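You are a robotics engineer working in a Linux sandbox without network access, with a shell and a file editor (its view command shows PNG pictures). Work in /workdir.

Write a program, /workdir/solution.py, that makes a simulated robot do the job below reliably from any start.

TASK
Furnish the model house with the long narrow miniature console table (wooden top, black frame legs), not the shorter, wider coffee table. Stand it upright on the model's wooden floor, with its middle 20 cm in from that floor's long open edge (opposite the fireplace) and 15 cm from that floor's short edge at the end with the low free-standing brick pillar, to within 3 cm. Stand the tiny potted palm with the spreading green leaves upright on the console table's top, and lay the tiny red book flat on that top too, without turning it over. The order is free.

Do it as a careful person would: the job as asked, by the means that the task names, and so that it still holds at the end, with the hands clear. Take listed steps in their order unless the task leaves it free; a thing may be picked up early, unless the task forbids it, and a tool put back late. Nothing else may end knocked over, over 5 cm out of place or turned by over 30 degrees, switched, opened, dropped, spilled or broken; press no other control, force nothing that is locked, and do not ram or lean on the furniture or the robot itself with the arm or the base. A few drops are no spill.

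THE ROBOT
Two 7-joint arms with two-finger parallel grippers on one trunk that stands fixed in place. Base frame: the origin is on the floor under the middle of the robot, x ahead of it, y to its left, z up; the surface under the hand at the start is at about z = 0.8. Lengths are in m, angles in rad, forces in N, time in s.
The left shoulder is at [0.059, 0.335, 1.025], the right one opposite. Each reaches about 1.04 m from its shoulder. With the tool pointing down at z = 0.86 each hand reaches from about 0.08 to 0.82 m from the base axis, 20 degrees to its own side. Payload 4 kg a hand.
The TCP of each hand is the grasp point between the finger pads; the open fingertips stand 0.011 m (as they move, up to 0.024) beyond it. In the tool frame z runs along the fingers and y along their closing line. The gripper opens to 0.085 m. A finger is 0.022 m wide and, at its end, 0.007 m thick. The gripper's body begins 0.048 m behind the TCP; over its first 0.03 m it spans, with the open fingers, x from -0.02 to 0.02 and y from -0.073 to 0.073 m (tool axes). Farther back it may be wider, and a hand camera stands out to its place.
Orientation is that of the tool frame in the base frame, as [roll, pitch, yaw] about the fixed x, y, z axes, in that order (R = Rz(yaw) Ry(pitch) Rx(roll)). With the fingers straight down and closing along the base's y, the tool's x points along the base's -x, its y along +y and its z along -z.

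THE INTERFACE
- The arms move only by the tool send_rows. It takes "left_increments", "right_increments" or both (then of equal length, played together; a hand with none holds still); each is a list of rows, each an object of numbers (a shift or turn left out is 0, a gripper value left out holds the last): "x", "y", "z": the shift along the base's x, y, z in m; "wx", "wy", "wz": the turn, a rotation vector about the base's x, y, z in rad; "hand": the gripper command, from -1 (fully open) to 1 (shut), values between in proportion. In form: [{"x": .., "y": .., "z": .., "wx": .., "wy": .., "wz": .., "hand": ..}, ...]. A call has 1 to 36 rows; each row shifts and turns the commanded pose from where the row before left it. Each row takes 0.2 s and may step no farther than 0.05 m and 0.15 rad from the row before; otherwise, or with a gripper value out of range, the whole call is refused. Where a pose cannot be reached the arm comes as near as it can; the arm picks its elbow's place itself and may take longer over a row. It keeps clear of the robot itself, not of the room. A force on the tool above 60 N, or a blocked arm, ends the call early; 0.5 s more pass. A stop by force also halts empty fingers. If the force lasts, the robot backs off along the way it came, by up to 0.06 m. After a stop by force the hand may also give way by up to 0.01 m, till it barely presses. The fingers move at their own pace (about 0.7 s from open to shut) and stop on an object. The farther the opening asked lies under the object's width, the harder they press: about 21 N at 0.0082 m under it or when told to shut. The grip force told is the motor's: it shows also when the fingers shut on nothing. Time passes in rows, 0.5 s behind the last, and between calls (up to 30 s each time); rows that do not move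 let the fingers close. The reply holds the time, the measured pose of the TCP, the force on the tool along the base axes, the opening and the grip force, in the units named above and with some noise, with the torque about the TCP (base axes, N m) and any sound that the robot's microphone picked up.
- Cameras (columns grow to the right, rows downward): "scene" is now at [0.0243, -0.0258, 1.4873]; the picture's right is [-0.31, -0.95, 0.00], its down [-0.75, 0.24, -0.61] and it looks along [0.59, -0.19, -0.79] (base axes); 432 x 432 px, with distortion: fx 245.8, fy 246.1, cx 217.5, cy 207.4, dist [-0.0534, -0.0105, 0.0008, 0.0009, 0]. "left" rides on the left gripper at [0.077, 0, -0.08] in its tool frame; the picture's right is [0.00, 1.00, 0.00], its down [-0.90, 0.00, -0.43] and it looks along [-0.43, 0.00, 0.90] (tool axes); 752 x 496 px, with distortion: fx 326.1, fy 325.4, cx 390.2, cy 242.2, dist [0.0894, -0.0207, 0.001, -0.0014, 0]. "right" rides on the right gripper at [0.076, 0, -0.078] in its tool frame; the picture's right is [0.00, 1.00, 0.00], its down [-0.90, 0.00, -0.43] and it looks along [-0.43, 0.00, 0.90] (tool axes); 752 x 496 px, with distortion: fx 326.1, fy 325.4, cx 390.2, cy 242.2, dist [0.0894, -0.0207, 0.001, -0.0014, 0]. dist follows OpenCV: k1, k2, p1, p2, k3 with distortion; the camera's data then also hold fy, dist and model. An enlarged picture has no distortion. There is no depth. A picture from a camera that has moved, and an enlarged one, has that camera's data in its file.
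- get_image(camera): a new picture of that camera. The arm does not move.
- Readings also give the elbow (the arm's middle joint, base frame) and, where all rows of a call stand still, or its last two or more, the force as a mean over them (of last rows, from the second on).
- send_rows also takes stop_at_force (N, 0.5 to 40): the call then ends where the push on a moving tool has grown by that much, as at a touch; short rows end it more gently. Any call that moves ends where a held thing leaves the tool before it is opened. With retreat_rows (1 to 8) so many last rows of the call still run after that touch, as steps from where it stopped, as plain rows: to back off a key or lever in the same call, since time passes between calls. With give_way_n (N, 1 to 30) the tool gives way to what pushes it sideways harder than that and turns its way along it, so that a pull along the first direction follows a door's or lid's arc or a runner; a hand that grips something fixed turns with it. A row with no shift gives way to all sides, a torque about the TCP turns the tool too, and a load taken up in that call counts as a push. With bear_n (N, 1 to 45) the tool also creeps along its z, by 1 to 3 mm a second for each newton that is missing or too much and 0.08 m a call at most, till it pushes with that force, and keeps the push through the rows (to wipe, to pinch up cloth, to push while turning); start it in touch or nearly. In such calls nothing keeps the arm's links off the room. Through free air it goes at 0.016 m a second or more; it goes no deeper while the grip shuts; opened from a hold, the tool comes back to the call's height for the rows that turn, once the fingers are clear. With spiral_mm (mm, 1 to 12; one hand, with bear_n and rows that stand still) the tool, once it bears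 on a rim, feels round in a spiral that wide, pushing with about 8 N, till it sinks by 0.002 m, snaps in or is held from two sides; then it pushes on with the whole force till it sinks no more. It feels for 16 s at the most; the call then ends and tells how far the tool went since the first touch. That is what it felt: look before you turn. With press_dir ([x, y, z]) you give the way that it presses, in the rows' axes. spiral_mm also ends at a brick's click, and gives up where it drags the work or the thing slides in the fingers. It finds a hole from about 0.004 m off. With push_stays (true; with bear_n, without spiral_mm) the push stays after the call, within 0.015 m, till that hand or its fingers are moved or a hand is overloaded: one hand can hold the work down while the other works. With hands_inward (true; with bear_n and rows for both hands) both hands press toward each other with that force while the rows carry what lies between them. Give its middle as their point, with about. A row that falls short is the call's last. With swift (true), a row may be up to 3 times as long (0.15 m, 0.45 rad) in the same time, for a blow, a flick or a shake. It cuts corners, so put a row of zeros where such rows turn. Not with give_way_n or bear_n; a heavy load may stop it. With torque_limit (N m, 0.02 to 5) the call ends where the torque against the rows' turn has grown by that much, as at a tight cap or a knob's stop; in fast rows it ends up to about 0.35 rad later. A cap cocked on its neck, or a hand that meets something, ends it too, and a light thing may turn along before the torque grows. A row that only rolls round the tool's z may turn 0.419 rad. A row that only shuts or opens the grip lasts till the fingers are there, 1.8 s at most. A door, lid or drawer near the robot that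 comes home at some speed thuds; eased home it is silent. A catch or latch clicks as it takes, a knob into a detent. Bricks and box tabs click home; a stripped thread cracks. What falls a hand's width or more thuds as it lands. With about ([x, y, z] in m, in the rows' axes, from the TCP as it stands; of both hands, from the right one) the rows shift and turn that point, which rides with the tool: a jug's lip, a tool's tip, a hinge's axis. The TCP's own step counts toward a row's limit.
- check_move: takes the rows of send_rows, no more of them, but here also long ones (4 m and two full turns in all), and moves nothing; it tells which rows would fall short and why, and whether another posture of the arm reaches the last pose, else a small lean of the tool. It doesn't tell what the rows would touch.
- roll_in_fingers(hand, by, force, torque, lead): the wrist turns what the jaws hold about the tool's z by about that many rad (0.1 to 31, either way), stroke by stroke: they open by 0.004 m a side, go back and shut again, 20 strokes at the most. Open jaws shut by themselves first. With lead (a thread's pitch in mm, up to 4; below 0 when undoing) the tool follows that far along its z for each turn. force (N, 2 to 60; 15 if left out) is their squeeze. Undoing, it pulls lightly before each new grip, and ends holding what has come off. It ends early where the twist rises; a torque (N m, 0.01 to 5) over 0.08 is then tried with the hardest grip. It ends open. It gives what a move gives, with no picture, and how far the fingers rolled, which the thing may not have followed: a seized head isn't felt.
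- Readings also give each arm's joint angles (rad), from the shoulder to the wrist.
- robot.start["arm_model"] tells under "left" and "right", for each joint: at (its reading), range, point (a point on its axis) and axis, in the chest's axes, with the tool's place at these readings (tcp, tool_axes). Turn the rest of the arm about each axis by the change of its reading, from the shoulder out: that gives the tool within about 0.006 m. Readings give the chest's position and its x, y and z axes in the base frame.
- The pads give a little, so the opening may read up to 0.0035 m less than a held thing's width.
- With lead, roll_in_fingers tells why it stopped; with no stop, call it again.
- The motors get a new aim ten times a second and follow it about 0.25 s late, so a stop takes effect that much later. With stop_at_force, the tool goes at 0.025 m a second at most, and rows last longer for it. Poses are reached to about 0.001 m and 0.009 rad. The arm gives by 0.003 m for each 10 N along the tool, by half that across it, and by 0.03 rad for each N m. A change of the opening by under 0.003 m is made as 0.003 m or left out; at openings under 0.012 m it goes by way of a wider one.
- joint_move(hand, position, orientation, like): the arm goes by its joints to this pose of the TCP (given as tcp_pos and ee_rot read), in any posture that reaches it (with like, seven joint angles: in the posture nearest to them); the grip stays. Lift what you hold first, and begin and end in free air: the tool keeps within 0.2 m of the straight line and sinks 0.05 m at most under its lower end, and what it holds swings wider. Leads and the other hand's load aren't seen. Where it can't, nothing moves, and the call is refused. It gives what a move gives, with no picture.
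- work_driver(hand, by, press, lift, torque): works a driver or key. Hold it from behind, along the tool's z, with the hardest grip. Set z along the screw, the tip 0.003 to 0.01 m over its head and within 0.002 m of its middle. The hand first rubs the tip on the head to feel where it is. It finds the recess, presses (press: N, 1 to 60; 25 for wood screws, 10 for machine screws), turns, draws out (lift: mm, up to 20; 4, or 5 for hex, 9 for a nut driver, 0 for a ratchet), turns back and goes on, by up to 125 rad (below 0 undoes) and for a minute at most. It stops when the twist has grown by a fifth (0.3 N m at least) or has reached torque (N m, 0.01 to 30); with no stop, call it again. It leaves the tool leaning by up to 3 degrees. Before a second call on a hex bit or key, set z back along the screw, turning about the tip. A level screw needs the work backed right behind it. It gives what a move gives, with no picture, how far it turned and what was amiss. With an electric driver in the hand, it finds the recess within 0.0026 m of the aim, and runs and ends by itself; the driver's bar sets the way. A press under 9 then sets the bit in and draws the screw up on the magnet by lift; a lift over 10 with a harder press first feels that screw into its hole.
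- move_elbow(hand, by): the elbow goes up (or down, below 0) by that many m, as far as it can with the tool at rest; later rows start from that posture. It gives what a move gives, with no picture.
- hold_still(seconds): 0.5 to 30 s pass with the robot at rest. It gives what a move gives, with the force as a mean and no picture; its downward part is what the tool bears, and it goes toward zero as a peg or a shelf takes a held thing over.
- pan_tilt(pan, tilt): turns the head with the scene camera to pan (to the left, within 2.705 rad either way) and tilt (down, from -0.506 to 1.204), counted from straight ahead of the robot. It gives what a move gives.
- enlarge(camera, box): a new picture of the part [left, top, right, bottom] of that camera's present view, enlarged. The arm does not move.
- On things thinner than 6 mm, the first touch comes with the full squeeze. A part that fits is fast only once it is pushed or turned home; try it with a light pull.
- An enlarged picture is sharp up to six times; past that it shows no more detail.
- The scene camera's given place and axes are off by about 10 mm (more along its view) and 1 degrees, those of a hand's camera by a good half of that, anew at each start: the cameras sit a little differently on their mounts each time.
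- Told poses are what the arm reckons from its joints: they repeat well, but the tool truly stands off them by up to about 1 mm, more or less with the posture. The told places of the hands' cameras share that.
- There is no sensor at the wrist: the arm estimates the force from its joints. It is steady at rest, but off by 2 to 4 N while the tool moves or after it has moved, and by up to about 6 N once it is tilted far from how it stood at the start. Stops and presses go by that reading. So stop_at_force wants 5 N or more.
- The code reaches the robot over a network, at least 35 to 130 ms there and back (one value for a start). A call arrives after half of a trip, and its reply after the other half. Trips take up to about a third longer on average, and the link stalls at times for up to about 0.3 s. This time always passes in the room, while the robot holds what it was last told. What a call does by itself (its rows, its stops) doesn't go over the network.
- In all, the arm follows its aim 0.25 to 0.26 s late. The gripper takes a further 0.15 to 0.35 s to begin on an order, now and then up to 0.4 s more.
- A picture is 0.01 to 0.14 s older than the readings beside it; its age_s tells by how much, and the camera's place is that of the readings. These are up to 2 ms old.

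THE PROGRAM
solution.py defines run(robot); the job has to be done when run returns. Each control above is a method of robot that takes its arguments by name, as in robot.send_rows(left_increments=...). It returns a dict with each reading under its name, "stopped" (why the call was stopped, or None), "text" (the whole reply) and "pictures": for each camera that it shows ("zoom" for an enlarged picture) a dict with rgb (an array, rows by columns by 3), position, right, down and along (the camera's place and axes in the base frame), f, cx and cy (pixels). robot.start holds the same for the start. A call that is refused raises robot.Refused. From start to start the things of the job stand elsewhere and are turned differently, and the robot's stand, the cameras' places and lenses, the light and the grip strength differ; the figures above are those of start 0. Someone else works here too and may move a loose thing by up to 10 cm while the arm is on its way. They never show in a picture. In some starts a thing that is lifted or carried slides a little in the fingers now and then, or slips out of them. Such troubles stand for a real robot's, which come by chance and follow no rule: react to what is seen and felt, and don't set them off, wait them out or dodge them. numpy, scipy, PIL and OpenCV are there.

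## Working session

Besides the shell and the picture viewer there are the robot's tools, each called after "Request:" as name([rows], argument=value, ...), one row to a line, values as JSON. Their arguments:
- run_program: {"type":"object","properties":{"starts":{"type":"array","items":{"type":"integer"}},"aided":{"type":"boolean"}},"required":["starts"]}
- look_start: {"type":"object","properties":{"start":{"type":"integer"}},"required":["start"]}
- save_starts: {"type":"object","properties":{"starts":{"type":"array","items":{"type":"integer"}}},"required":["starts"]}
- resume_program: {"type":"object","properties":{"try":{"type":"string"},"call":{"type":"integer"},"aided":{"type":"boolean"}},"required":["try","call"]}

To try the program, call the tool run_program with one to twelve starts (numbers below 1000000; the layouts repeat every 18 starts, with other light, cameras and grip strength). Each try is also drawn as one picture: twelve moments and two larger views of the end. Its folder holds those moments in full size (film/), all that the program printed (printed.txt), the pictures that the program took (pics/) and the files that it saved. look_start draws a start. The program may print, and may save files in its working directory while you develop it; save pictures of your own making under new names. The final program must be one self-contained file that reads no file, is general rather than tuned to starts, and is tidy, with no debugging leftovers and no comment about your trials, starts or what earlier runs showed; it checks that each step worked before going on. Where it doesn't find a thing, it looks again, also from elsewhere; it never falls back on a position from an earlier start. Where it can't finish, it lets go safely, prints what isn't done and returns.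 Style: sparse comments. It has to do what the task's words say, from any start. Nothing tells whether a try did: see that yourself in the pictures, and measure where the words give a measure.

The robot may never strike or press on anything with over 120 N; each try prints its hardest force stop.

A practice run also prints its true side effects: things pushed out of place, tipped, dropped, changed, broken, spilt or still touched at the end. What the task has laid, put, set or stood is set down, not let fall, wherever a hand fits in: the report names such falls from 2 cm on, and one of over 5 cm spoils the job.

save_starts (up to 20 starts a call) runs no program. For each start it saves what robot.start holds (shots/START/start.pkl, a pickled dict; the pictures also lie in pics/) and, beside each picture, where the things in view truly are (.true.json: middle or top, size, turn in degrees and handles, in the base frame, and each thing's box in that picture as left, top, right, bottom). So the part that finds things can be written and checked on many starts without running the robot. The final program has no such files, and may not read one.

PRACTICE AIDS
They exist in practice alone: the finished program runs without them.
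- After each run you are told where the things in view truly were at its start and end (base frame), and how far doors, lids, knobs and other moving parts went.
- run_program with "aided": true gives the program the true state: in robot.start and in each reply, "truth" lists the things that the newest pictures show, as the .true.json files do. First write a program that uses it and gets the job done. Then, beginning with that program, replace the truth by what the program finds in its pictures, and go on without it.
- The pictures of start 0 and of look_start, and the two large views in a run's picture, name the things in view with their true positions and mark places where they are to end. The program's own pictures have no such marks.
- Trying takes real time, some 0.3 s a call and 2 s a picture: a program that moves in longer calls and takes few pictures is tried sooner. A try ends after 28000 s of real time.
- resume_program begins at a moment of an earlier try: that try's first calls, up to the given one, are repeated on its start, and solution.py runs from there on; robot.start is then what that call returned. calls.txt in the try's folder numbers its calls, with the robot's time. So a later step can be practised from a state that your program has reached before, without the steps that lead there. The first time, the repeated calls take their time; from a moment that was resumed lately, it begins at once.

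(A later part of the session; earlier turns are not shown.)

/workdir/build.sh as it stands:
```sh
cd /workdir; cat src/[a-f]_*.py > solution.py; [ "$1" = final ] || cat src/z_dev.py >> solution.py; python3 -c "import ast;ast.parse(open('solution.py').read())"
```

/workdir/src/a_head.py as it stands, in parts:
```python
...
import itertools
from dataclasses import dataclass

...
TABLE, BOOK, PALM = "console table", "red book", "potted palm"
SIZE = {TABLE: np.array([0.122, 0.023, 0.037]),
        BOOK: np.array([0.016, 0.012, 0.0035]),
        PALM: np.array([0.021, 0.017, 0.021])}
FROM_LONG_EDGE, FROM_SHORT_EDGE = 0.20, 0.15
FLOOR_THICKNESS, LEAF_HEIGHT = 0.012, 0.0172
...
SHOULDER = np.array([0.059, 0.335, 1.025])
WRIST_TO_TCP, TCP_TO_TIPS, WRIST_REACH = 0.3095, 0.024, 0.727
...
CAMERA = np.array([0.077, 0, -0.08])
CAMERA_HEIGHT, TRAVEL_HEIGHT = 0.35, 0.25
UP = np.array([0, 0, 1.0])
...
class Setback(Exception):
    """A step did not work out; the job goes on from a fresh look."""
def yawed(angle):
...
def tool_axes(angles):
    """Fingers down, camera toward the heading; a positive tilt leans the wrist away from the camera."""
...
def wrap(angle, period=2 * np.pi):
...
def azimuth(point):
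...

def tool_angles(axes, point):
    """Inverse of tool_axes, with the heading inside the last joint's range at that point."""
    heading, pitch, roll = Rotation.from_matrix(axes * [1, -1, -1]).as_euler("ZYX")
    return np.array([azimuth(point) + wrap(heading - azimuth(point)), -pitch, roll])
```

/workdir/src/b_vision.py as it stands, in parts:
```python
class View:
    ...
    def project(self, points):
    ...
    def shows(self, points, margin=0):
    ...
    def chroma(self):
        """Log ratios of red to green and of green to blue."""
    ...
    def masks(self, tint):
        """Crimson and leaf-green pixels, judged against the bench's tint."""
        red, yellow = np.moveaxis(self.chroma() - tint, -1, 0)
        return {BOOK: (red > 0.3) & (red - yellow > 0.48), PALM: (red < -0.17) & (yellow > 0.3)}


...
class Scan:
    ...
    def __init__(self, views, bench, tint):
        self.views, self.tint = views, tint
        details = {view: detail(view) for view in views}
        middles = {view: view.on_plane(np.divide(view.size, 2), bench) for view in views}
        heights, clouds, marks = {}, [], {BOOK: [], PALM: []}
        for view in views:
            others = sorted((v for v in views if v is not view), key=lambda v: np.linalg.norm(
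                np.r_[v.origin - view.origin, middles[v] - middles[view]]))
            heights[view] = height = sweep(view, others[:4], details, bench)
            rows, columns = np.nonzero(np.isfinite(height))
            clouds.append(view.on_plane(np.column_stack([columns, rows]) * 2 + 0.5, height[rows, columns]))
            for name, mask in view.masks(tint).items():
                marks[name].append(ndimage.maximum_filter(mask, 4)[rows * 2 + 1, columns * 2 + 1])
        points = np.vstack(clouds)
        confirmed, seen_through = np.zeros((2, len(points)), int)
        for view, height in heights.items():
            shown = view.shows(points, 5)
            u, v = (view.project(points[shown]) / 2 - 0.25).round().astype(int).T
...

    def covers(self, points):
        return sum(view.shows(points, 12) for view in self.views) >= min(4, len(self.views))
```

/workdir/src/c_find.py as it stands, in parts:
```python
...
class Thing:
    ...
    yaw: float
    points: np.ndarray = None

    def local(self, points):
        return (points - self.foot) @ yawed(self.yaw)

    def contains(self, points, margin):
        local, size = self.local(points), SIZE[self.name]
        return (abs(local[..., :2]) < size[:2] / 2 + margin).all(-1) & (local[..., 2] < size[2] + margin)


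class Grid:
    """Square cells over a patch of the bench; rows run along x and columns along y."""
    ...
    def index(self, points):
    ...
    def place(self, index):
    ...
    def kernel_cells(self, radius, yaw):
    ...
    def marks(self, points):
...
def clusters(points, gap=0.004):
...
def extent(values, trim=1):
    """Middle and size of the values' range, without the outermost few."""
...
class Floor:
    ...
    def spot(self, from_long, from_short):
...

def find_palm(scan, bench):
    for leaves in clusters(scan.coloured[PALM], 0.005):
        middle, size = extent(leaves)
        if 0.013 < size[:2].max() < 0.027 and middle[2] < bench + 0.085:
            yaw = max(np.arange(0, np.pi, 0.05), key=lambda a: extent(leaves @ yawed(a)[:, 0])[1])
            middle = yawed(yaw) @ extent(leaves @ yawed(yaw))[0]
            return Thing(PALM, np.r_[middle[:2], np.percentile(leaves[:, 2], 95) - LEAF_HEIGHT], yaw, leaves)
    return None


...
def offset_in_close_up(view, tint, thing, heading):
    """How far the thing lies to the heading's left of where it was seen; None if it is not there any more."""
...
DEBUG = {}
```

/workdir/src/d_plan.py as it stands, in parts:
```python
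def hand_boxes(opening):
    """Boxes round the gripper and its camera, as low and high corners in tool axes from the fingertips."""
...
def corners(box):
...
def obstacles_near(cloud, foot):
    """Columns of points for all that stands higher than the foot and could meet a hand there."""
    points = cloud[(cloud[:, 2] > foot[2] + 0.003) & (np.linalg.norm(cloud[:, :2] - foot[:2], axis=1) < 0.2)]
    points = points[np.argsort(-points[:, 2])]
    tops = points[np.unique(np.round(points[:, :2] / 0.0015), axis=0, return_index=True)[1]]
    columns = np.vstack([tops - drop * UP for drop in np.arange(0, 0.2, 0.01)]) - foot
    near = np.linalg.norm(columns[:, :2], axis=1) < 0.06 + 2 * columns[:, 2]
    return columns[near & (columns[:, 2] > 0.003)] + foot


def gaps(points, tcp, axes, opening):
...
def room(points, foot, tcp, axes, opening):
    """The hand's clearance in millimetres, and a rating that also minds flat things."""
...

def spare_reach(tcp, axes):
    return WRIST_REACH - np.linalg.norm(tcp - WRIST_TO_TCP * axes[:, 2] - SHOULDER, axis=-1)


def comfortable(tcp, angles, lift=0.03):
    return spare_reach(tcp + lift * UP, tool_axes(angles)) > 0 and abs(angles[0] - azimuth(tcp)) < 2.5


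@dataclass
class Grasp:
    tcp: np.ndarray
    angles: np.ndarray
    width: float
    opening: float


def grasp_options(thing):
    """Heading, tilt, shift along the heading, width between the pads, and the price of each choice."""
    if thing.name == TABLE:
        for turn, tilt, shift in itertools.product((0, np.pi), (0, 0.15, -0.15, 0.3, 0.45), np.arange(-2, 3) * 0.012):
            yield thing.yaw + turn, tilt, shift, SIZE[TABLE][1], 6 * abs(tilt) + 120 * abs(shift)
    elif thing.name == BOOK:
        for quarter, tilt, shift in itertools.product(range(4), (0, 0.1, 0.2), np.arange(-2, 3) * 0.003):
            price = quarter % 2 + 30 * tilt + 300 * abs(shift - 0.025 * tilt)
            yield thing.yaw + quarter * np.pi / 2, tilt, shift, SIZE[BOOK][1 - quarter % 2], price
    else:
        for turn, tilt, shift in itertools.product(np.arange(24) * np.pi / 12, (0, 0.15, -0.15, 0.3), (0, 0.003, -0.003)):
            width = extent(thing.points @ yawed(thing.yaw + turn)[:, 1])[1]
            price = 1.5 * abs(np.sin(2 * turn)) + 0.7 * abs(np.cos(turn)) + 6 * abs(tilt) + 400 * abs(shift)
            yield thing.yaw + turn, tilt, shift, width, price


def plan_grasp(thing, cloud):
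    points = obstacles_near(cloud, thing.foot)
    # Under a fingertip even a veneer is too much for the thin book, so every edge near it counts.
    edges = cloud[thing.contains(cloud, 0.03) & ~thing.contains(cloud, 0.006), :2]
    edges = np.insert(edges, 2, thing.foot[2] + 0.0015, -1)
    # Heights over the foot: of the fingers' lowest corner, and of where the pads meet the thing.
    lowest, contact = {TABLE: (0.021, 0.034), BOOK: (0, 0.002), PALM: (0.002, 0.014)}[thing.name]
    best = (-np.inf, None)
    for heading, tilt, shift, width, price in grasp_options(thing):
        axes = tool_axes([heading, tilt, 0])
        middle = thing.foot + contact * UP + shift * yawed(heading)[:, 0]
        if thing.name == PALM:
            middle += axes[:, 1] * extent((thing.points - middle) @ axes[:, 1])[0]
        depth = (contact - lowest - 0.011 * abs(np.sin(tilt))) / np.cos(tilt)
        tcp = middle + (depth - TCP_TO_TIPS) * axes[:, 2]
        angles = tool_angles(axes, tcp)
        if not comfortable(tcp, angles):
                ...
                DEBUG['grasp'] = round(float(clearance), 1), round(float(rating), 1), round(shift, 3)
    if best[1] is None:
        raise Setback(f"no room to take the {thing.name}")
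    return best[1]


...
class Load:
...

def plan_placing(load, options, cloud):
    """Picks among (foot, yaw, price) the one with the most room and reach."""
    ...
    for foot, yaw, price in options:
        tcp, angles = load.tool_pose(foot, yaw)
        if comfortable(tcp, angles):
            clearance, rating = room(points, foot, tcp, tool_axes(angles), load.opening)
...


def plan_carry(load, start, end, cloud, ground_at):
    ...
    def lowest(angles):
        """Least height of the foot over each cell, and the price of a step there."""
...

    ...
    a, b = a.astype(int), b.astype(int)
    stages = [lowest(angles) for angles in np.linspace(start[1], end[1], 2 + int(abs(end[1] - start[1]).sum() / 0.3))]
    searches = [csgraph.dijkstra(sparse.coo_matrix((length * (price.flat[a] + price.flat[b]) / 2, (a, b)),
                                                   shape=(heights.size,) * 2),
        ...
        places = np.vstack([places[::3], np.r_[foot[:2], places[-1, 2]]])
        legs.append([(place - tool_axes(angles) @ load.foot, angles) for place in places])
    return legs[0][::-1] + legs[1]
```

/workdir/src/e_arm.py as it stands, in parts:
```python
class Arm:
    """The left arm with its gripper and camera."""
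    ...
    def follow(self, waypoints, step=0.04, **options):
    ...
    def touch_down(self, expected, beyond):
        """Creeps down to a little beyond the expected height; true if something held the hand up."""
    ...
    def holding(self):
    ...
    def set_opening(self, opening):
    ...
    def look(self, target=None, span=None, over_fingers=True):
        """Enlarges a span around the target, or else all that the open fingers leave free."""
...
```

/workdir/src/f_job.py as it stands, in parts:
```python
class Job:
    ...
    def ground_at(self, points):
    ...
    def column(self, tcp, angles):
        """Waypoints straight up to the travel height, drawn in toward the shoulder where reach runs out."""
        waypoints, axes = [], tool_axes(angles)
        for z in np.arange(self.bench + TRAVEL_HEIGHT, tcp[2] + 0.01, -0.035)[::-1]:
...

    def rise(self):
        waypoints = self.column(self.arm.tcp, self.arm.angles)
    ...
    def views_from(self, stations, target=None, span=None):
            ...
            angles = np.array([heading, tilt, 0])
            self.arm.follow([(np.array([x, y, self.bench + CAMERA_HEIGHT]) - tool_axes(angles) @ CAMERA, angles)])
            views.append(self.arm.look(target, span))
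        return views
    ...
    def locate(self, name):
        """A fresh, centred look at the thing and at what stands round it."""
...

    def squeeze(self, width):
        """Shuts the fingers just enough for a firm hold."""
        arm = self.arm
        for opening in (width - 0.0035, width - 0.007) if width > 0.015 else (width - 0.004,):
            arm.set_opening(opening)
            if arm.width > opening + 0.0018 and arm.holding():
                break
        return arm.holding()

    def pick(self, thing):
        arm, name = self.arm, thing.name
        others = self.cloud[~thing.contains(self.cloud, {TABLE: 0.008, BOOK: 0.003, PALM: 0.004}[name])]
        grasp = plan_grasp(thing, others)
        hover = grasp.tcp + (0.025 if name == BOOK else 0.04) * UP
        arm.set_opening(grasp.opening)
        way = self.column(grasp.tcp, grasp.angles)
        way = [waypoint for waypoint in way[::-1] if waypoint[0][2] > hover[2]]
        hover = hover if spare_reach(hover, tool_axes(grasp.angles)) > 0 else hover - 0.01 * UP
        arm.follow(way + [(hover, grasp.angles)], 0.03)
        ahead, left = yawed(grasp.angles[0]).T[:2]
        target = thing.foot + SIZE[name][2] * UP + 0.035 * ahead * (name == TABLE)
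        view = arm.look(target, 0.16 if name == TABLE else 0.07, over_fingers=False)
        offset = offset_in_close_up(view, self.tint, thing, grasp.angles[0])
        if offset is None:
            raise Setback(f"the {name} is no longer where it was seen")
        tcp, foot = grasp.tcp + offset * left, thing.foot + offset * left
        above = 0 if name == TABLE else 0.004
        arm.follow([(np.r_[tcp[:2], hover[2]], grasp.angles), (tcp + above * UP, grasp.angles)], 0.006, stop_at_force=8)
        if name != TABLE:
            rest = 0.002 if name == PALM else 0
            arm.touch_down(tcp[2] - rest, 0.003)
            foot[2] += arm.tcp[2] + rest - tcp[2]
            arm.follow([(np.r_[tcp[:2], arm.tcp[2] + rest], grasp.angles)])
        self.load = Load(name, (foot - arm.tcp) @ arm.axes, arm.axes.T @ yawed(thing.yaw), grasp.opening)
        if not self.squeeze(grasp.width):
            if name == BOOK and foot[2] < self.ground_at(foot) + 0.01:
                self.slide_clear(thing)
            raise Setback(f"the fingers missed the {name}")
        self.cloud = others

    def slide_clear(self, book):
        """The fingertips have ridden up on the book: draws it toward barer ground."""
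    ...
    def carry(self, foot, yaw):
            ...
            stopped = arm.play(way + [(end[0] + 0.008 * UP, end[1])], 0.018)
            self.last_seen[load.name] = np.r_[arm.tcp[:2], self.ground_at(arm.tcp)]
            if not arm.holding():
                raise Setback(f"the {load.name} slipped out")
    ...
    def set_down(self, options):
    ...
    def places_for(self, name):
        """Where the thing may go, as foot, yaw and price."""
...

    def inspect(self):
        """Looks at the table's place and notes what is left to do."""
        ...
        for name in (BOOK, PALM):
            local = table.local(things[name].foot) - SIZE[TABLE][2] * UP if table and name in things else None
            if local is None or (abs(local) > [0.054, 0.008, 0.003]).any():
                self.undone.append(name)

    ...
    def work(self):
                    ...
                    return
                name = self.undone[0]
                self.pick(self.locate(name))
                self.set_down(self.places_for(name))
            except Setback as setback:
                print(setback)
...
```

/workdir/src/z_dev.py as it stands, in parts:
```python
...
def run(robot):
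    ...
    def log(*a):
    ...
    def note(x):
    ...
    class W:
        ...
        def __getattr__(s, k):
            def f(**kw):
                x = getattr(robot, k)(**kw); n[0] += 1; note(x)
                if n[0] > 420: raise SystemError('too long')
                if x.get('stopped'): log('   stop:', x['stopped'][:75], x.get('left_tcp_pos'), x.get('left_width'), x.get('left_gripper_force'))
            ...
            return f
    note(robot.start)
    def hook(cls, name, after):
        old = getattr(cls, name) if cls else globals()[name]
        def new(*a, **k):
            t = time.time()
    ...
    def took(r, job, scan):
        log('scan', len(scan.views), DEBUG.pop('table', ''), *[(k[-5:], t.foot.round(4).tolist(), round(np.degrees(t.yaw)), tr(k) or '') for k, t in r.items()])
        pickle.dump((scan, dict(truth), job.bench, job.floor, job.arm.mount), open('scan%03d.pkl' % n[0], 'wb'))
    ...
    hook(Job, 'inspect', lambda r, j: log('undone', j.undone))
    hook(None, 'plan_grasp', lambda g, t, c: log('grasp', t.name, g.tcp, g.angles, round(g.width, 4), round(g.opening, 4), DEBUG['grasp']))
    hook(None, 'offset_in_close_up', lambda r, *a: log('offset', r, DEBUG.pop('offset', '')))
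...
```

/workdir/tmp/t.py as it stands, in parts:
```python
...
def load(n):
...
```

View /workdir/tmp/v.png

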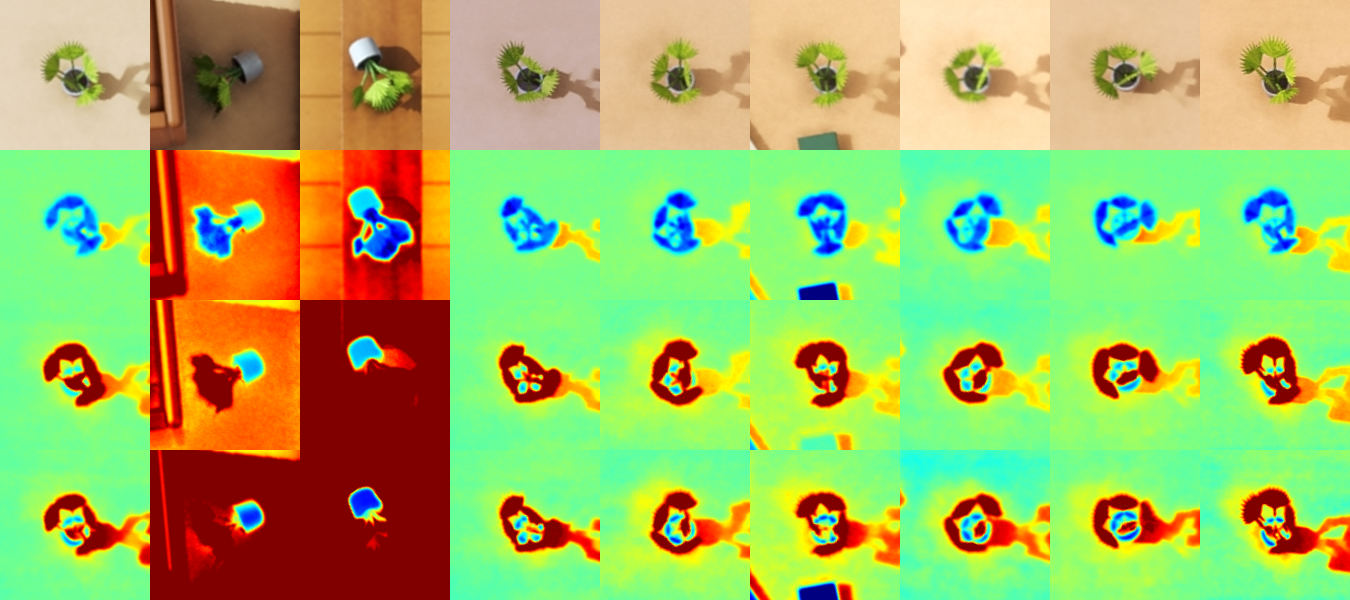

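```bash
cd /workdir && cp -r src tmp/src_v1 && python3 - <<'E'
def sub(p,a,b):
    p='src/'+p; s=open(p).read(); assert s.count(a)==1,(p,a,s.count(a)); open(p,'w').write(s.replace(a,b))
sub('a_head.py','''FROM_LONG_EDGE, FROM''','''# Of a thing on its side, with x toward its top.
FALLEN_SIZE = {TABLE: np.array([0.037, 0.122, 0.023]), PALM: np.array([0.023, 0.021, 0.013])}
POT = "pot"
FROM_LONG_EDGE, FROM''')
sub('a_head.py','''def tool_angles(''','''def spare_reach(tcp, axes):
    return WRIST_REACH - np.linalg.norm(tcp - WRIST_TO_TCP * axes[:, 2] - SHOULDER, axis=-1)


def within_reach(tcp, angles):
    """The pose, drawn in toward the shoulder as far as need be."""
    while spare_reach(tcp, tool_axes(angles)) < 0.002:
        tcp = tcp - 0.002 * yawed(azimuth(tcp))[:, 0]
    return tcp, angles


def tool_angles(''')
sub('d_plan.py','''def spare_reach(tcp, axes):
    return WRIST_REACH - np.linalg.norm(tcp - WRIST_TO_TCP * axes[:, 2] - SHOULDER, axis=-1)


''','')
sub('b_vision.py','''        """Crimson and leaf-green pixels, judged against the bench's tint."""
        red, yellow = np.moveaxis(self.chroma() - tint, -1, 0)
        return {BOOK: (red > 0.3) & (red - yellow > 0.48), PALM: (red < -0.17) & (yellow > 0.3)}
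''','''        """Crimson, leaf-green and blue-grey pixels, judged against the bench's tint."""
        red, yellow = np.moveaxis(self.chroma() - tint, -1, 0)
        return {BOOK: (red > 0.3) & (red - yellow > 0.48), PALM: (red < -0.17) & (yellow > 0.3),
                POT: (red + yellow < -0.13) & (red > -0.3)}
''')
sub('b_vision.py','''            for name, mask in view.masks(tint).items():
                marks[name].append(ndimage.maximum_filter(mask, 4)[rows * 2 + 1, columns * 2 + 1])
''','''            masks = view.masks(tint)
            for name in marks:
                marks[name].append(ndimage.maximum_filter(masks[name], 4)[rows * 2 + 1, columns * 2 + 1])
''')
sub('b_vision.py','''    def covers(self, points):''','''    def share(self, colour, points):
        """For a grid of points, the share of the views that see the colour there."""
        views = [view for view in self.views if view.shows(points.mean((0, 1)), 15)] or self.views
        return np.mean([cv2.remap(np.float32(view.masks(self.tint)[colour]), np.float32(view.project(points)), None,
                                  cv2.INTER_LINEAR) for view in views], 0)

    def covers(self, points):''')
sub('c_find.py','''    points: np.ndarray = None

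''','''    points: np.ndarray = None
    fallen: bool = False

    @property
    def size(self):
        return (FALLEN_SIZE if self.fallen else SIZE)[self.name]

''')
sub('c_find.py','''        local, size = self.local(points), SIZE[self.name]
        return (abs(local[..., :2]) < size[:2] / 2 + margin).all(-1) & (local[..., 2] < size[2] + margin)''','''        local = self.local(points)
        return (abs(local[..., :2]) < self.size[:2] / 2 + margin).all(-1) & (local[..., 2] < self.size[2] + margin)''')
sub('c_find.py','''def find_palm(scan, bench):
    for leaves in clusters(scan.coloured[PALM], 0.005):
        middle, size = extent(leaves)
        if 0.013 < size[:2].max() < 0.027 and middle[2] < bench + 0.085:
            yaw = max(np.arange(0, np.pi, 0.05), key=lambda a: extent(leaves @ yawed(a)[:, 0])[1])
            middle = yawed(yaw) @ extent(leaves @ yawed(yaw))[0]
            return Thing(PALM, np.r_[middle[:2], np.percentile(leaves[:, 2], 95) - LEAF_HEIGHT], yaw, leaves)
    return None
''','''def fallen_palm(scan, leaves, top):
    """The palm on its side, if its pot shows beside the leaves rather than under them."""
    crown = extent(leaves)[0][:2]
    grid = Grid([crown], 0.0005, 0.028)
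    cells = grid.cells()
    grey = scan.share(POT, np.insert(cells, 2, top - 0.007, -1))
    radius, distance = np.linalg.norm(grid.kernel_cells(0.008, 0), axis=-1), np.linalg.norm(cells - crown, axis=-1)
    disc, ring = radius < 0.0035, abs(radius - 0.007) < 0.001
    scores = ndimage.convolve(grey, disc / disc.sum() - 0.7 * ring / ring.sum()) * (abs(distance - 0.0115) < 0.0055)
    DEBUG['pot'] = round(float(scores.max()), 2), round(float(grey[distance < 0.004].mean()), 2)
    if scores.max() < 0.45 or grey[distance < 0.004].mean() > 0.1:
        return None
    pot = grid.place(np.unravel_index(scores.argmax(), scores.shape))
    pot = np.average(cells, (0, 1), (grey * (np.linalg.norm(cells - pot, axis=-1) < 0.0065))[..., None] * [1, 1])
    green = cells[(scan.share(PALM, np.insert(cells, 2, top - 0.005, -1)) > 0.4) & (distance < 0.016)]
    green = np.vstack([green, leaves[:, :2]])
    axes = yawed(np.arctan2(*(crown - pot)[::-1]))[:2, :2]
    yaw = np.arctan2(*(axes @ [0.0125, extent((green - pot) @ axes[:, 1])[0]])[::-1])
    return Thing(PALM, np.r_[pot, top - FALLEN_SIZE[PALM][2]] + 0.0075 * yawed(yaw)[:, 0], yaw, leaves, True)


def find_palm(scan, bench):
    for leaves in clusters(scan.coloured[PALM], 0.005):
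        middle, size = extent(leaves)
        if 0.011 < size[:2].max() < 0.027 and middle[2] < bench + 0.085:
            top = np.percentile(leaves[:, 2], 95)
            yaw = max(np.arange(0, np.pi, 0.05), key=lambda a: extent(leaves @ yawed(a)[:, 0])[1])
            middle = yawed(yaw) @ extent(leaves @ yawed(yaw))[0]
            return fallen_palm(scan, leaves, top) or Thing(PALM, np.r_[middle[:2], top - LEAF_HEIGHT], yaw, leaves)
    return None
''')
E
cd tmp; cat > a.py <<'E'
from t import *
import pickle
for f in sorted(glob.glob('/workdir/runs/016_*/scan*.pkl')):
    scan,T,bench,floor,m=pickle.load(open(f,'rb'))
    p=find_palm(scan,bench); t=T.get('miniature potted palm')
    if p and t: print(f[18:],len(scan.views),p.fallen,t['tilt'],DEBUG['pot'],((p.foot-t['centre'])*1e3).round(1),round(np.degrees(p.yaw)),t['yaw'], round(np.degrees(wrap(p.yaw-np.radians(t['yaw'])))))
E
python3 a.py
```

```text
start101/scan041.pkl 19 False 0 (0.07, 0.01) [  0.5  -0.6 -11.1] 37 -120.0 157
start101/scan057.pkl 4 False 0 (0.03, 0.1) [ -0.8   0.1 -11. ] 57 -120.0 177
start101/scan175.pkl 4 False 0 (0.06, 0.15) [  0.1  -0.7 -11.6] 37 -120.0 157
start101/scan199.pkl 4 False 0 (0.05, 0.24) [  0.4   0.9 -10.4] 95 -67.0 162
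start102/scan041.pkl 19 False 0 (0.14, 0.03) [  0.5  -0.4 -10.3] 175 -168.0 -17
start102/scan175.pkl 4 False 0 (0.08, 0.19) [ -0.4  -0.1 -10.7] 14 -168.0 -178
start102/scan199.pkl 4 False 0 (0.06, 0.22) [-0.2  0.9 -9.1] 74 -86.0 160
start103/scan041.pkl 19 False 0 (0.11, 0.04) [  1.4   0.2 -11.7] 132 161.0 -29
start103/scan057.pkl 4 False 0 (0.18, 0.21) [ -0.1  -0.5 -10.6] 126 161.0 -35
start103/scan118.pkl 4 False 0 (0.07, 0.21) [ -0.   -0.2 -11.3] 138 161.0 -23
start103/scan142.pkl 4 False 0 (0.11, 0.22) [  0.4  -0.4 -10. ] 17 -141.0 158
start104/scan041.pkl 19 False 0 (0.18, 0.07) [  2.1   0.9 -10.3] 129 124.0 5
start104/scan117.pkl 4 False 0 (0.13, 0.21) [  1.4   0.2 -11.7] 109 124.0 -15
start104/scan141.pkl 4 False 0 (0.08, 0.29) [  0.9  -0.4 -10.4] 155 151.0 4
start105/scan041.pkl 19 False 0 (0.17, 0.07) [  0.3  -1.  -12.1] 20 30.0 -10
start105/scan057.pkl 4 False 0 (0.12, 0.15) [ -0.5   0.6 -10.5] 6 30.0 -24
start105/scan086.pkl 4 False 0 (0.19, 0.25) [  0.4  -0.6 -10.8] 32 30.0 2
start105/scan115.pkl 4 False 0 (0.2, 0.26) [ -0.2  -0.3 -11.4] 14 30.0 -16
start105/scan136.pkl 4 False 0 (0.24, 0.27) [  0.1  -0.5 -10. ] 29 30.0 -1
start105/scan176.pkl 4 False 0 (0.09, 0.21) [ -0.1  -0.5 -11.7] 17 30.0 -13
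start105/scan200.pkl 4 False 0 (0.08, 0.26) [ -0.1   0.2 -10.8] 9 26.0 -17
start106/scan041.pkl 19 False 0 (0.12, 0.01) [ -0.3  -0.4 -12. ] 37 58.0 -21
start106/scan088.pkl 4 False 0 (0.03, 0.07) [ -0.8   0.3 -11.8] 32 58.0 -26
start106/scan119.pkl 4 False 0 (0.05, 0.1) [ -0.9   0.4 -11.9] 29 58.0 -29
start106/scan148.pkl 4 True 79 (0.76, 0.0) [-1.6 -0.8 -4.1] 121 -143.0 -96
start106/scan156.pkl 4 True 79 (0.8, 0.0) [-0.9 -0.4 -3.6] 114 -143.0 -103
start106/scan172.pkl 4 True 79 (0.81, 0.0) [-0.8 -0.4 -4.7] 115 -143.0 -102
start106/scan196.pkl 4 True 79 (0.95, 0.0) [ 0.2  0.1 -7.6] -157 -59.0 -98
start106/scan204.pkl 4 True 79 (0.95, 0.0) [ 0.1 -0.  -7.6] -157 -59.0 -98
start106/scan228.pkl 4 True 79 (0.96, 0.0) [ 0.2  1.  -6.8] -167 -68.0 -99
start106/scan236.pkl 4 True 79 (0.96, 0.0) [ 0.3  0.9 -6.7] -166 -68.0 -98
start106/scan264.pkl 4 True 79 (0.95, 0.0) [ 0.3  0.4 -6.1] -165 -65.0 -100
start106/scan272.pkl 4 True 79 (0.96, 0.0) [ 0.2  0.2 -7.4] -163 -65.0 -98
start106/scan293.pkl 4 True 79 (0.97, 0.0) [-0.4  0.  -7.1] -163 -64.0 -99
start106/scan301.pkl 4 True 79 (0.95, 0.0) [-0.4 -0.  -7.1] -163 -64.0 -99
start106/scan322.pkl 4 True 79 (0.96, 0.0) [-0.4  0.8 -7.4] -159 -61.0 -98
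start106/scan330.pkl 4 True 79 (0.95, 0.0) [-0.2  0.8 -7.5] -158 -61.0 -97
start106/scan353.pkl 4 True 79 (0.97, 0.0) [-0.6  0.6 -7. ] -168 -68.0 -100
start106/scan361.pkl 4 True 79 (0.95, 0.0) [-0.5  0.4 -6.3] -166 -68.0 -98
start106/scan388.pkl 4 True 51 (0.84, 0.0) [-0.8  2.  -6.2] 77 -66.0 143
```

```bash
cd /workdir && python3 - <<'E'
def sub(p,a,b):
    p='src/'+p; s=open(p).read(); assert s.count(a)==1,(p,a,s.count(a)); open(p,'w').write(s.replace(a,b))
def between(p,a,b,new):
    p='src/'+p; s=open(p).read(); i=s.index(a); j=s.index(b,i) if b else len(s); open(p,'w').write(s[:i]+new+s[j:])
sub('d_plan.py','''< 0.2)]
    points = points[np.argsort''','''< 0.22)]
    points = points[np.argsort''')
sub('d_plan.py','''< 0.06 + 2 * columns[:, 2]''','''< 0.07 + 2.2 * columns[:, 2]''')
between('d_plan.py','@dataclass\nclass Grasp','def plan_placing','''@dataclass
class Grasp:
    """The point between the pads, the tool's heading and tilt, the width there and the tips' least height."""
    middle: np.ndarray
    heading: float
    tilt: float
    width: float
    lowest: float
    price: float
    opening: float = 0

    def pose(self, ground):
        axes = tool_axes([self.heading, self.tilt, 0])
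        depth = (self.middle[2] - ground - self.lowest - 0.011 * abs(np.sin(self.tilt))) / np.cos(self.tilt)
        tcp = self.middle + (depth - TCP_TO_TIPS) * axes[:, 2]
        return tcp, tool_angles(axes, tcp)


def grasps_from_above(thing):
    def grasp(turn, tilt, shift, height, width, lowest, price):
        axes = yawed(thing.yaw + turn)
        middle = thing.foot + axes @ [shift, 0, height]
        if thing.name == PALM and not (thing.fallen and abs(np.sin(turn)) > 0.5):
            middle += axes[:, 1] * extent((thing.points - middle) @ axes[:, 1])[0]
        return Grasp(middle, thing.yaw + turn, tilt, width, lowest, price + 6 * abs(tilt))

    tilts, quarters = (0, 0.15, -0.15, 0.3), np.arange(4) * np.pi / 2
    if thing.name == TABLE:
        return [grasp(turn, tilt, shift, 0.034, SIZE[TABLE][1], 0.021, 120 * abs(shift))
                for turn, tilt, shift in itertools.product((0, np.pi), tilts + (0.45,), np.arange(-3, 4) * 0.012)]
    if thing.name == BOOK:
        return [grasp(turn, tilt, shift, 0.002, SIZE[BOOK][1 - k % 2], 0, k % 2 + 24 * tilt + 300 * abs(shift - tilt / 40))
                for (k, turn), tilt, shift in itertools.product(enumerate(quarters), (0, 0.1, 0.2), np.arange(-2, 3) * 0.003)]
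    if thing.fallen:
        return [grasp(turn + skew, tilt, shift + 0.004 * np.cos(turn), 0.006, thing.size[1 - k % 2], 0.001,
                      4 * (k % 2) + 6 * abs(skew) + 300 * abs(shift))
                for (k, turn), skew, tilt, shift in itertools.product(enumerate(quarters), (0, 0.25, -0.25), tilts,
                                                                      np.arange(-2, 3) * 0.004)]
    return [grasp(turn, tilt, shift, 0.014, extent(thing.points @ yawed(thing.yaw + turn)[:, 1])[1] + 0.0024, 0.002,
                  1.5 * abs(np.sin(2 * turn)) + 0.7 * abs(np.cos(turn)) + 400 * abs(shift))
            for turn, tilt, shift in itertools.product(np.arange(24) * np.pi / 12, tilts, (0, 0.003, -0.003))]


def leaning_grasp(thing):
    """Takes a fallen thing with the wrist leaning toward its top, so that leaning back stands it up."""
    return Grasp(thing.foot + yawed(thing.yaw) @ [-0.0055, 0, 0.0066], thing.yaw + np.pi, 0.79, 0.021, 0.0007, 0)


def rate(points, foot, pose, opening):
    """The hand's clearance in millimetres at that pose, and a rating; both very low if it is out of reach."""
    tcp, angles = pose
    if not comfortable(tcp, angles):
        return -99, -99
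    clearance, rating = room(points, foot, tcp, tool_axes(angles), opening)
    return clearance, rating - 0.3 * abs(angles[0] - azimuth(tcp))


def plan_grasp(thing, options, cloud):
    points = obstacles_near(cloud, thing.foot)
    # Under a fingertip even a veneer is too much for the thin book, so every edge near it counts.
    edges = cloud[thing.contains(cloud, 0.03) & ~thing.contains(cloud, 0.006), :2]
    edges = np.insert(edges, 2, thing.foot[2] + 0.0015, -1)
    best = (-np.inf, None)
    for grasp, (slack, extra) in itertools.product(options, ((0.01, 0), (0.006, 1))):
        tcp, angles = grasp.pose(thing.foot[2])
        clearance, rating = rate(points, thing.foot, (tcp, angles), grasp.width + slack)
        rating -= grasp.price + extra
        if thing.name == BOOK:
            rating -= min(np.sum(gaps(edges, tcp, tool_axes(angles), grasp.width + slack) < 0.001) / 8, 7)
        if clearance > -1 and rating > best[0]:
            best = rating, replace(grasp, opening=grasp.width + slack)
            DEBUG['grasp'] = round(float(clearance), 1), round(float(rating), 1)
    return best[1]


@dataclass
class Load:
    """A held thing: its foot and its own axes in the tool frame."""
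    name: str
    size: np.ndarray
    foot: np.ndarray
    frame: np.ndarray
    opening: float

    def tool_pose(self, foot, yaw):
        """The tool's pose that has the thing upright there."""
        axes = yawed(yaw) @ self.frame.T
        tcp = foot - axes @ self.foot
        return tcp, tool_angles(axes, tcp)

    def stood_up(self):
        """The same hold on a fallen thing, told from its proper foot."""
        foot, frame = [-0.011, 0, 0.004], Rotation.from_euler("y", 1.36).as_matrix()
        return Load(self.name, SIZE[self.name], self.foot + self.frame @ foot, self.frame @ frame, self.opening)

    def bodies(self, axes):
        """Corners of the hand's and the thing's boxes, from the thing's foot in base axes."""
        own = corners(self.size * np.array([[-0.5, -0.5, 0], [0.5, 0.5, 1]])) @ self.frame.T
        hand = [corners(box) + [0, 0, TCP_TO_TIPS] - self.foot for box in hand_boxes(self.opening - 0.007)]
        return [body @ axes.T for body in [own] + hand]


''')
between('d_plan.py','''        tcp, angles = load.tool_pose(foot, yaw)
        if comfortable''','    if best[1] is None:\n        raise Setback(f"no room to set','''        clearance, rating = rate(points, foot, load.tool_pose(foot, yaw), load.opening)
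        if clearance > 0 and rating - price > best[0]:
            best = rating - price, (foot, yaw)
''')
sub('d_plan.py','''    stages = [lowest(angles) for angles in np.linspace(start[1], end[1], 2 + int(abs(end[1] - start[1]).sum() / 0.3))]
''','''    turn = np.linspace(start[1], end[1], 2 + int(abs(end[1] - start[1]).sum() / 0.25))
    stages = [lowest(angles) for angles in turn]
''')
sub('d_plan.py','''        legs.append([(place - tool_axes(angles) @ load.foot, angles) for place in places])
    return legs[0][::-1] + legs[1]''','''        legs.append([(place, angles) for place in places])
    turning = [(np.maximum(legs[0][0][0], legs[1][0][0]), angles) for angles in turn[1:-1]]
    return [(place - tool_axes(angles) @ load.foot, angles) for place, angles in legs[0][::-1] + turning + legs[1]]''')
sub('a_head.py','from dataclasses import dataclass','from dataclasses import dataclass, replace')

between('f_job.py','''        waypoints, axes = [], tool_axes(angles)''','    def rise','''        heights = np.arange(self.bench + TRAVEL_HEIGHT, tcp[2] + 0.01, -0.035)[::-1]
        return [within_reach(np.r_[tcp[:2], z], angles) for z in heights]

''')
sub('f_job.py','''            self.arm.follow([(np.array([x, y, self.bench + CAMERA_HEIGHT]) - tool_axes(angles) @ CAMERA, angles)])
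''','''            self.arm.follow([within_reach([x, y, self.bench + CAMERA_HEIGHT] - tool_axes(angles) @ CAMERA, angles)])
''')
between('f_job.py','    def squeeze','    def slide_clear','''    def squeeze(self, width):
        """Shuts the fingers just enough for a firm hold."""
        arm = self.arm
        for opening in np.arange(width - 0.0035, max(width - 0.011, min(width - 0.004, 0.012)), -0.0032):
            arm.set_opening(opening)
            if arm.width > opening + 0.0018 and arm.holding():
                break
        return arm.holding()

    def around(self, thing):
        """The map without the thing."""
        return self.cloud[~thing.contains(self.cloud, {TABLE: 0.008, BOOK: 0.003, PALM: 0.004}[thing.name])]

    def pick(self, thing, grasp):
        arm, name = self.arm, thing.name
        tcp, angles = grasp.pose(thing.foot[2])
        hover = within_reach(tcp + 0.045 * UP, angles)
        arm.set_opening(grasp.opening)
        arm.follow(self.column(*hover)[::-1] + [hover], 0.03)
        ahead, left = yawed(grasp.heading).T[:2]
        target = thing.foot + thing.size[2] * UP + 0.035 * ahead * (name == TABLE)
        view = arm.look(target, 0.16 if name == TABLE else 0.07, over_fingers=False)
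        offset = offset_in_close_up(view, self.tint, thing, grasp.heading)
        if offset is None:
            raise Setback(f"the {name} is no longer where it was seen")
        tcp, foot = tcp + offset * left, thing.foot + offset * left
        arm.follow([(tcp + z * UP, angles) for z in (0.03, 0 if name == TABLE else 0.004)], 0.006, stop_at_force=8)
        if name != TABLE:
            if arm.touch_down(tcp[2] - grasp.lowest, 0.0035):
                found = (arm.tcp[2] + grasp.lowest - tcp[2]) * UP
                tcp, foot = tcp + found, foot + found
            arm.follow([(tcp, angles)])
        self.load = Load(name, thing.size, (foot - arm.tcp) @ arm.axes, arm.axes.T @ yawed(thing.yaw), grasp.opening)
        if not self.squeeze(grasp.width):
            if name == BOOK and foot[2] < self.ground_at(foot) + 0.01:
                self.slide_clear(thing)
            raise Setback(f"the fingers missed the {name}")
        self.cloud = self.around(thing)
        if name == TABLE:
            self.cloud = self.cloud[~thing.contains(self.cloud - 0.025 * UP, 0.003)]

''')
sub('f_job.py','''    def inspect(self):''','''    def clearing(self):
        """Places on the open floor before the table, each with a yaw that points out of the house."""
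        return [(self.floor.spot(0.18 + along, 0.055 + inward), self.floor.yaw + 1.2 + turn,
                 40 * np.hypot(along, inward) + 2 * abs(turn))
                for along in np.arange(-3, 4) * 0.02 for inward in (-0.02, 0, 0.02) for turn in np.arange(-2, 3) * 0.25]

    def stand_up(self, thing):
        """Stands a fallen thing up if it lies in the clearing, and else lays it there."""
        others, clearing = self.around(thing), self.clearing()
        in_place = any(np.linalg.norm(foot - thing.foot) < 0.018 and abs(wrap(yaw - thing.yaw)) < 0.2
                       for foot, yaw, _ in clearing)
        grasp = in_place and plan_grasp(thing, [leaning_grasp(thing)], others)
        if grasp:
            self.pick(thing, grasp)
            self.load = self.load.stood_up()
            self.set_down([(foot, yaw + np.pi, price) for foot, yaw, price in clearing])
            return
        self.take(thing)
        points, options = obstacles_near(others, clearing[len(clearing) // 2][0]), []
        for foot, yaw, price in clearing:
            pose = leaning_grasp(replace(thing, foot=foot, yaw=yaw)).pose(foot[2])
            options.append((foot, yaw, price - rate(points, foot, pose, 0.04)[1]))
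        self.set_down(options)

    def take(self, thing):
        grasp = plan_grasp(thing, grasps_from_above(thing), self.around(thing))
        if not grasp:
            raise Setback(f"no room to take the {thing.name}")
        self.pick(thing, grasp)

    def inspect(self):''')
sub('f_job.py','''            local = table.local(things[name].foot) - SIZE[TABLE][2] * UP if table and name in things else None
            if local is None or (abs(local) > [0.054, 0.008, 0.003]).any():
''','''            thing = things.get(name)
            if not table or not thing or thing.fallen or (
                    abs(table.local(thing.foot) - SIZE[TABLE][2] * UP) > [0.054, 0.008, 0.003]).any():
''')
sub('f_job.py','''                name = self.undone[0]
                self.pick(self.locate(name))
                self.set_down(self.places_for(name))
''','''                thing = self.locate(self.undone[0])
                if thing.fallen:
                    self.stand_up(thing)
                else:
                    self.take(thing)
                    self.set_down(self.places_for(thing.name))
''')
sub('f_job.py','''            self.last_seen[load.name] = np.r_[arm.tcp[:2], self.ground_at(arm.tcp)]
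''','''            foot = arm.tcp + arm.axes @ load.foot
            self.last_seen[load.name] = np.r_[foot[:2], self.ground_at(foot)]
''')
sub('z_dev.py','''lambda g, t, c: log('grasp', t.name, g.tcp, g.angles, round(g.width, 4), round(g.opening, 4), DEBUG['grasp'])''','''lambda g, t, o, c: log('grasp', t.name, *(g and (*g.pose(t.foot[2]), round(g.width, 4), round(g.opening, 4), DEBUG['grasp']) or ()))''')
sub('z_dev.py','''(k[-5:], t.foot''','''(k[-5:] + '!' * t.fallen, t.foot''')
sub('z_dev.py','''if n[0] > 420''','''if n[0] > 480''')
sub('z_dev.py','''    note(robot.start)
''','''    note(robot.start)
    if 'left' not in robot.start.get('pictures', {}): robot.start['pictures'] = robot.get_image(camera='left')['pictures']
    if robot.start['t'] > 20: Arm.get_ready = lambda s: None
''')
E
sh build.sh; python3 - <<'E'
import numpy as np
for w in (0.012,0.016,0.0165,0.019,0.021,0.023): print(w,np.arange(w - 0.0035, max(w - 0.011, min(w - 0.004, 0.012)), -0.0032))
E
```

```text
0.012 [0.0085]
0.016 [0.0125]
0.0165 [0.013]
0.019 [0.0155 0.0123]
0.021 [0.0175 0.0143]
0.023 [0.0195 0.0163 0.0131]
```

Request:
resume_program(try="016_start106", call=140, aided=true)

```text
start 106: the program ran to its end; ended at 462 s after 141 calls; force stops 0; side effects: none; picture: runs/017_start106/film.png
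truly, at the start (base frame, m): miniature console table middle [0.541, 0.248, 0.818], turned 92.0 degrees; model right room floor top [0.435, -0.1, 0.812], turned 90.0 degrees; miniature potted palm middle [0.619, 0.059, 0.811], turned 58.0 degrees; miniature console top top [0.541, 0.248, 0.837], turned 92.0 degrees; miniature book middle [0.617, 0.023, 0.802], turned -90.0 degrees; miniature grey sofa middle [0.457, -0.255, 0.832], turned 94.0 degrees; resin armchair print middle [0.415, 0.361, 0.822], turned -180.0 degrees; soft dusting brush middle [0.525, 0.296, 0.805], turned 179.0 degrees; miniature floor lamp middle [0.495, 0.2, 0.841], turned 90.0 degrees; miniature armchair middle [0.425, 0.065, 0.818], turned -175.0 degrees; steel drip tray middle [0.415, 0.396, 0.806], turned 90.0 degrees; resin footstool print middle [0.415, 0.436, 0.815], turned -180.0 degrees; floor veneer strip middle [0.38, 0.257, 0.801], turned -178.0 degrees; miniature cushion middle [0.668, 0.042, 0.804], turned 102.0 degrees; miniature coffee table middle [0.54, 0.115, 0.81], turned 87.0 degrees; floor veneer strip middle [0.38, 0.225, 0.801], turned -180.0 degrees
truly, at the end (base frame, m): miniature console table middle [0.45, -0.149, 0.831], turned 90.0 degrees; model right room floor top [0.435, -0.1, 0.812], turned 90.0 degrees; miniature potted palm middle [0.455, -0.148, 0.86], turned 106.0 degrees; miniature console top top [0.45, -0.149, 0.849], turned 90.0 degrees; miniature book middle [0.416, -0.149, 0.851], turned -90.0 degrees; miniature armchair middle [0.425, 0.065, 0.818], turned -175.0 degrees; miniature box tree middle [0.303, -0.263, 0.928], turned 90.0 degrees; miniature armchair middle [0.42, 0.145, 0.818], turned 170.0 degrees; miniature coffee table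 middle [0.54, 0.115, 0.81], turned 87.0 degrees; miniature rug middle [0.276, 0.088, 0.801], its own corners [[0.346, 0.034, 0.801], [0.346, 0.132, 0.801], [0.208, 0.14, 0.801], [0.207, 0.042, 0.801]], 100% lying open; miniature grey sofa middle [0.457, -0.255, 0.832], turned 94.0 degrees; miniature log middle [0.313, -0.27, 0.844], turned 90.0 degrees; miniature floor lamp middle [0.495, 0.2, 0.841], turned 90.0 degrees; miniature log middle [0.311, -0.265, 0.834], turned 90.0 degrees; miniature log middle [0.312, -0.278, 0.847], turned 90.0 degrees; miniature log middle [0.311, -0.285, 0.844], turned 90.0 degrees
truly, parts that move: keep box lid turns from 0 (shut) to 105 (open) degrees: -0 at the start, -0 to -0 on the way, -0 at the end; curing box door turns from 0 (shut) to 115 (open) degrees: 0 at the start, 0 to 0 on the way, 0 at the end; miniature lamp switch slides from 0 (shut) to 4 (open) mm: 0 at the start, 0 to 0 on the way, 0 at the end
Done.
```

```bash
cd /workdir && cat > tmp/d.sh <<'E'
#!/bin/sh
# usage: d.sh rundir [first line] [count]
grep -v -e undone -e 'stop: .*force on the tool changed' /workdir/runs/$1/dev.txt | sed -e 's/np.float..//g' -e 's/potted //;s/console //;s/red //' | tail -n +${2:-1} | head -${3:-60} | cut -c1-${4:-220}
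E
chmod +x tmp/d.sh; tmp/d.sh $(ls runs | tail -1) 3
```

```text
#46 scan 4 [0.21, 0.96] ('table', [0.4501, -0.1493, 0.8121], 0, ([0.45, -0.149, 0.831], 90.0, 0)) (' book', [0.4158, -0.1489, 0.849], 1, ([0.416, -0.149, 0.851], -90.0, 0))
#54 scan 4 [0.16] (' palm!', [0.4234, 0.0247, 0.8006], 114, ([0.424, 0.025, 0.805], -143.0, 79))
#54 grasp palm [0.4231, 0.0206, 0.8256] [-1.4086, -0.0, 0.0] 0.021 0.031 (1.5, 0.3)
#57 offset -0.00012374064002251828 
#59 touch False off -1.2
#62 picked palm [0.4225, 0.0206, 0.8242] [-1.414, -0.0, 0.0006] 0.02 17.8 ([0.424, 0.025, 0.806], -143.0, 79)
#62 place [0.4699, -0.0533, 0.813] 1.2
#62 way 13 len 0.10 z [45, 35, 22, 22, 22]
#64 carried palm [0.4667, -0.0556, 0.8429] [-2.191, 0.002, 0.0016] 0.02 18.4 ([0.47, -0.054, 0.824], 173.0, 79)
#65 touch True off 0.8
#77 scan 4 [0.24, 0.96] ('table', [0.4502, -0.1494, 0.8118], 0, ([0.45, -0.149, 0.831], 90.0, 0)) (' book', [0.4157, -0.1489, 0.8488], 1, ([0.416, -0.149, 0.851], -90.0, 0)) (' palm!', [0.4718, -0.0543, 0.8111], 63, ([0.
#85 scan 4 [0.21, 0.57] (' book', [0.416, -0.1482, 0.8497], 0, ([0.416, -0.149, 0.851], -90.0, 0)) (' palm!', [0.4708, -0.0543, 0.8113], 71, ([0.471, -0.054, 0.818], 173.0, 79))
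#85 grasp palm [0.4752, -0.0416, 0.8367] [-1.9058, 0.79, 0.0] 0.021 0.031 (12.5, 13.8)
#88 offset 0.0003215734390580871 
#90 touch True off 0.4
#93 picked palm [0.4752, -0.0413, 0.837] [-1.9, 0.787, -0.0036] 0.0204 17.9 ([0.47, -0.054, 0.818], 173.0, 79)
#93 place [0.4699, -0.0533, 0.813] 4.34
#93 way 22 len 0.03 z [33, 33, 33, 33, 33, 33, 33, 33]
#96 carried palm [0.4762, -0.0397, 0.8496] [1.201, -0.572, -0.0016] 0.0204 18.1 ([0.47, -0.055, 0.833], 16.0, 4)
#97 touch True off -1.2
#109 scan 4 [0.21, 0.98] ('table', [0.4503, -0.1494, 0.8121], 0, ([0.45, -0.149, 0.831], 90.0, 0)) (' book', [0.4158, -0.1488, 0.8491], 0, ([0.416, -0.149, 0.851], -90.0, 0)) (' palm', [0.4688, -0.054, 0.8118], 178, ([0.
#117 scan 4 [0.23, 0.55] (' book', [0.4163, -0.1482, 0.8499], 0, ([0.416, -0.149, 0.851], -90.0, 0)) (' palm', [0.4689, -0.0551, 0.8126], 0, ([0.47, -0.055, 0.823], 16.0, 0))
#117 grasp palm [0.4689, -0.0551, 0.8386] [-1.5708, -0.0, 0.0] 0.0204 0.0304 (19.4, 13.4)
#120 offset 0.00026004260848838667 
#122 touch True off -0.9
#125 picked palm [0.469, -0.0553, 0.8374] [-1.569, 0.003, 0.0006] 0.0196 16.8 ([0.47, -0.055, 0.823], 16.0, 0)
#125 place [0.4553, -0.1493, 0.8491] 1.58
#125 way 17 len 0.13 z [24, 24, 50, 50, 58, 60]
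#127 carried palm [0.4558, -0.1488, 0.8837] [0.004, -0.0, -0.0036] 0.0196 17.4 ([0.455, -0.148, 0.869], 106.0, 0)
#128 touch True off -0.5
#140 scan 4 [0.2, 0.92] ('table', [0.4502, -0.1495, 0.8121], 0, ([0.45, -0.149, 0.831], 90.0, 0)) (' book', [0.4159, -0.1489, 0.8491], 1, ([0.416, -0.149, 0.851], -90.0, 0)) (' palm', [0.4543, -0.1484, 0.8494], 80, ([0.4
```

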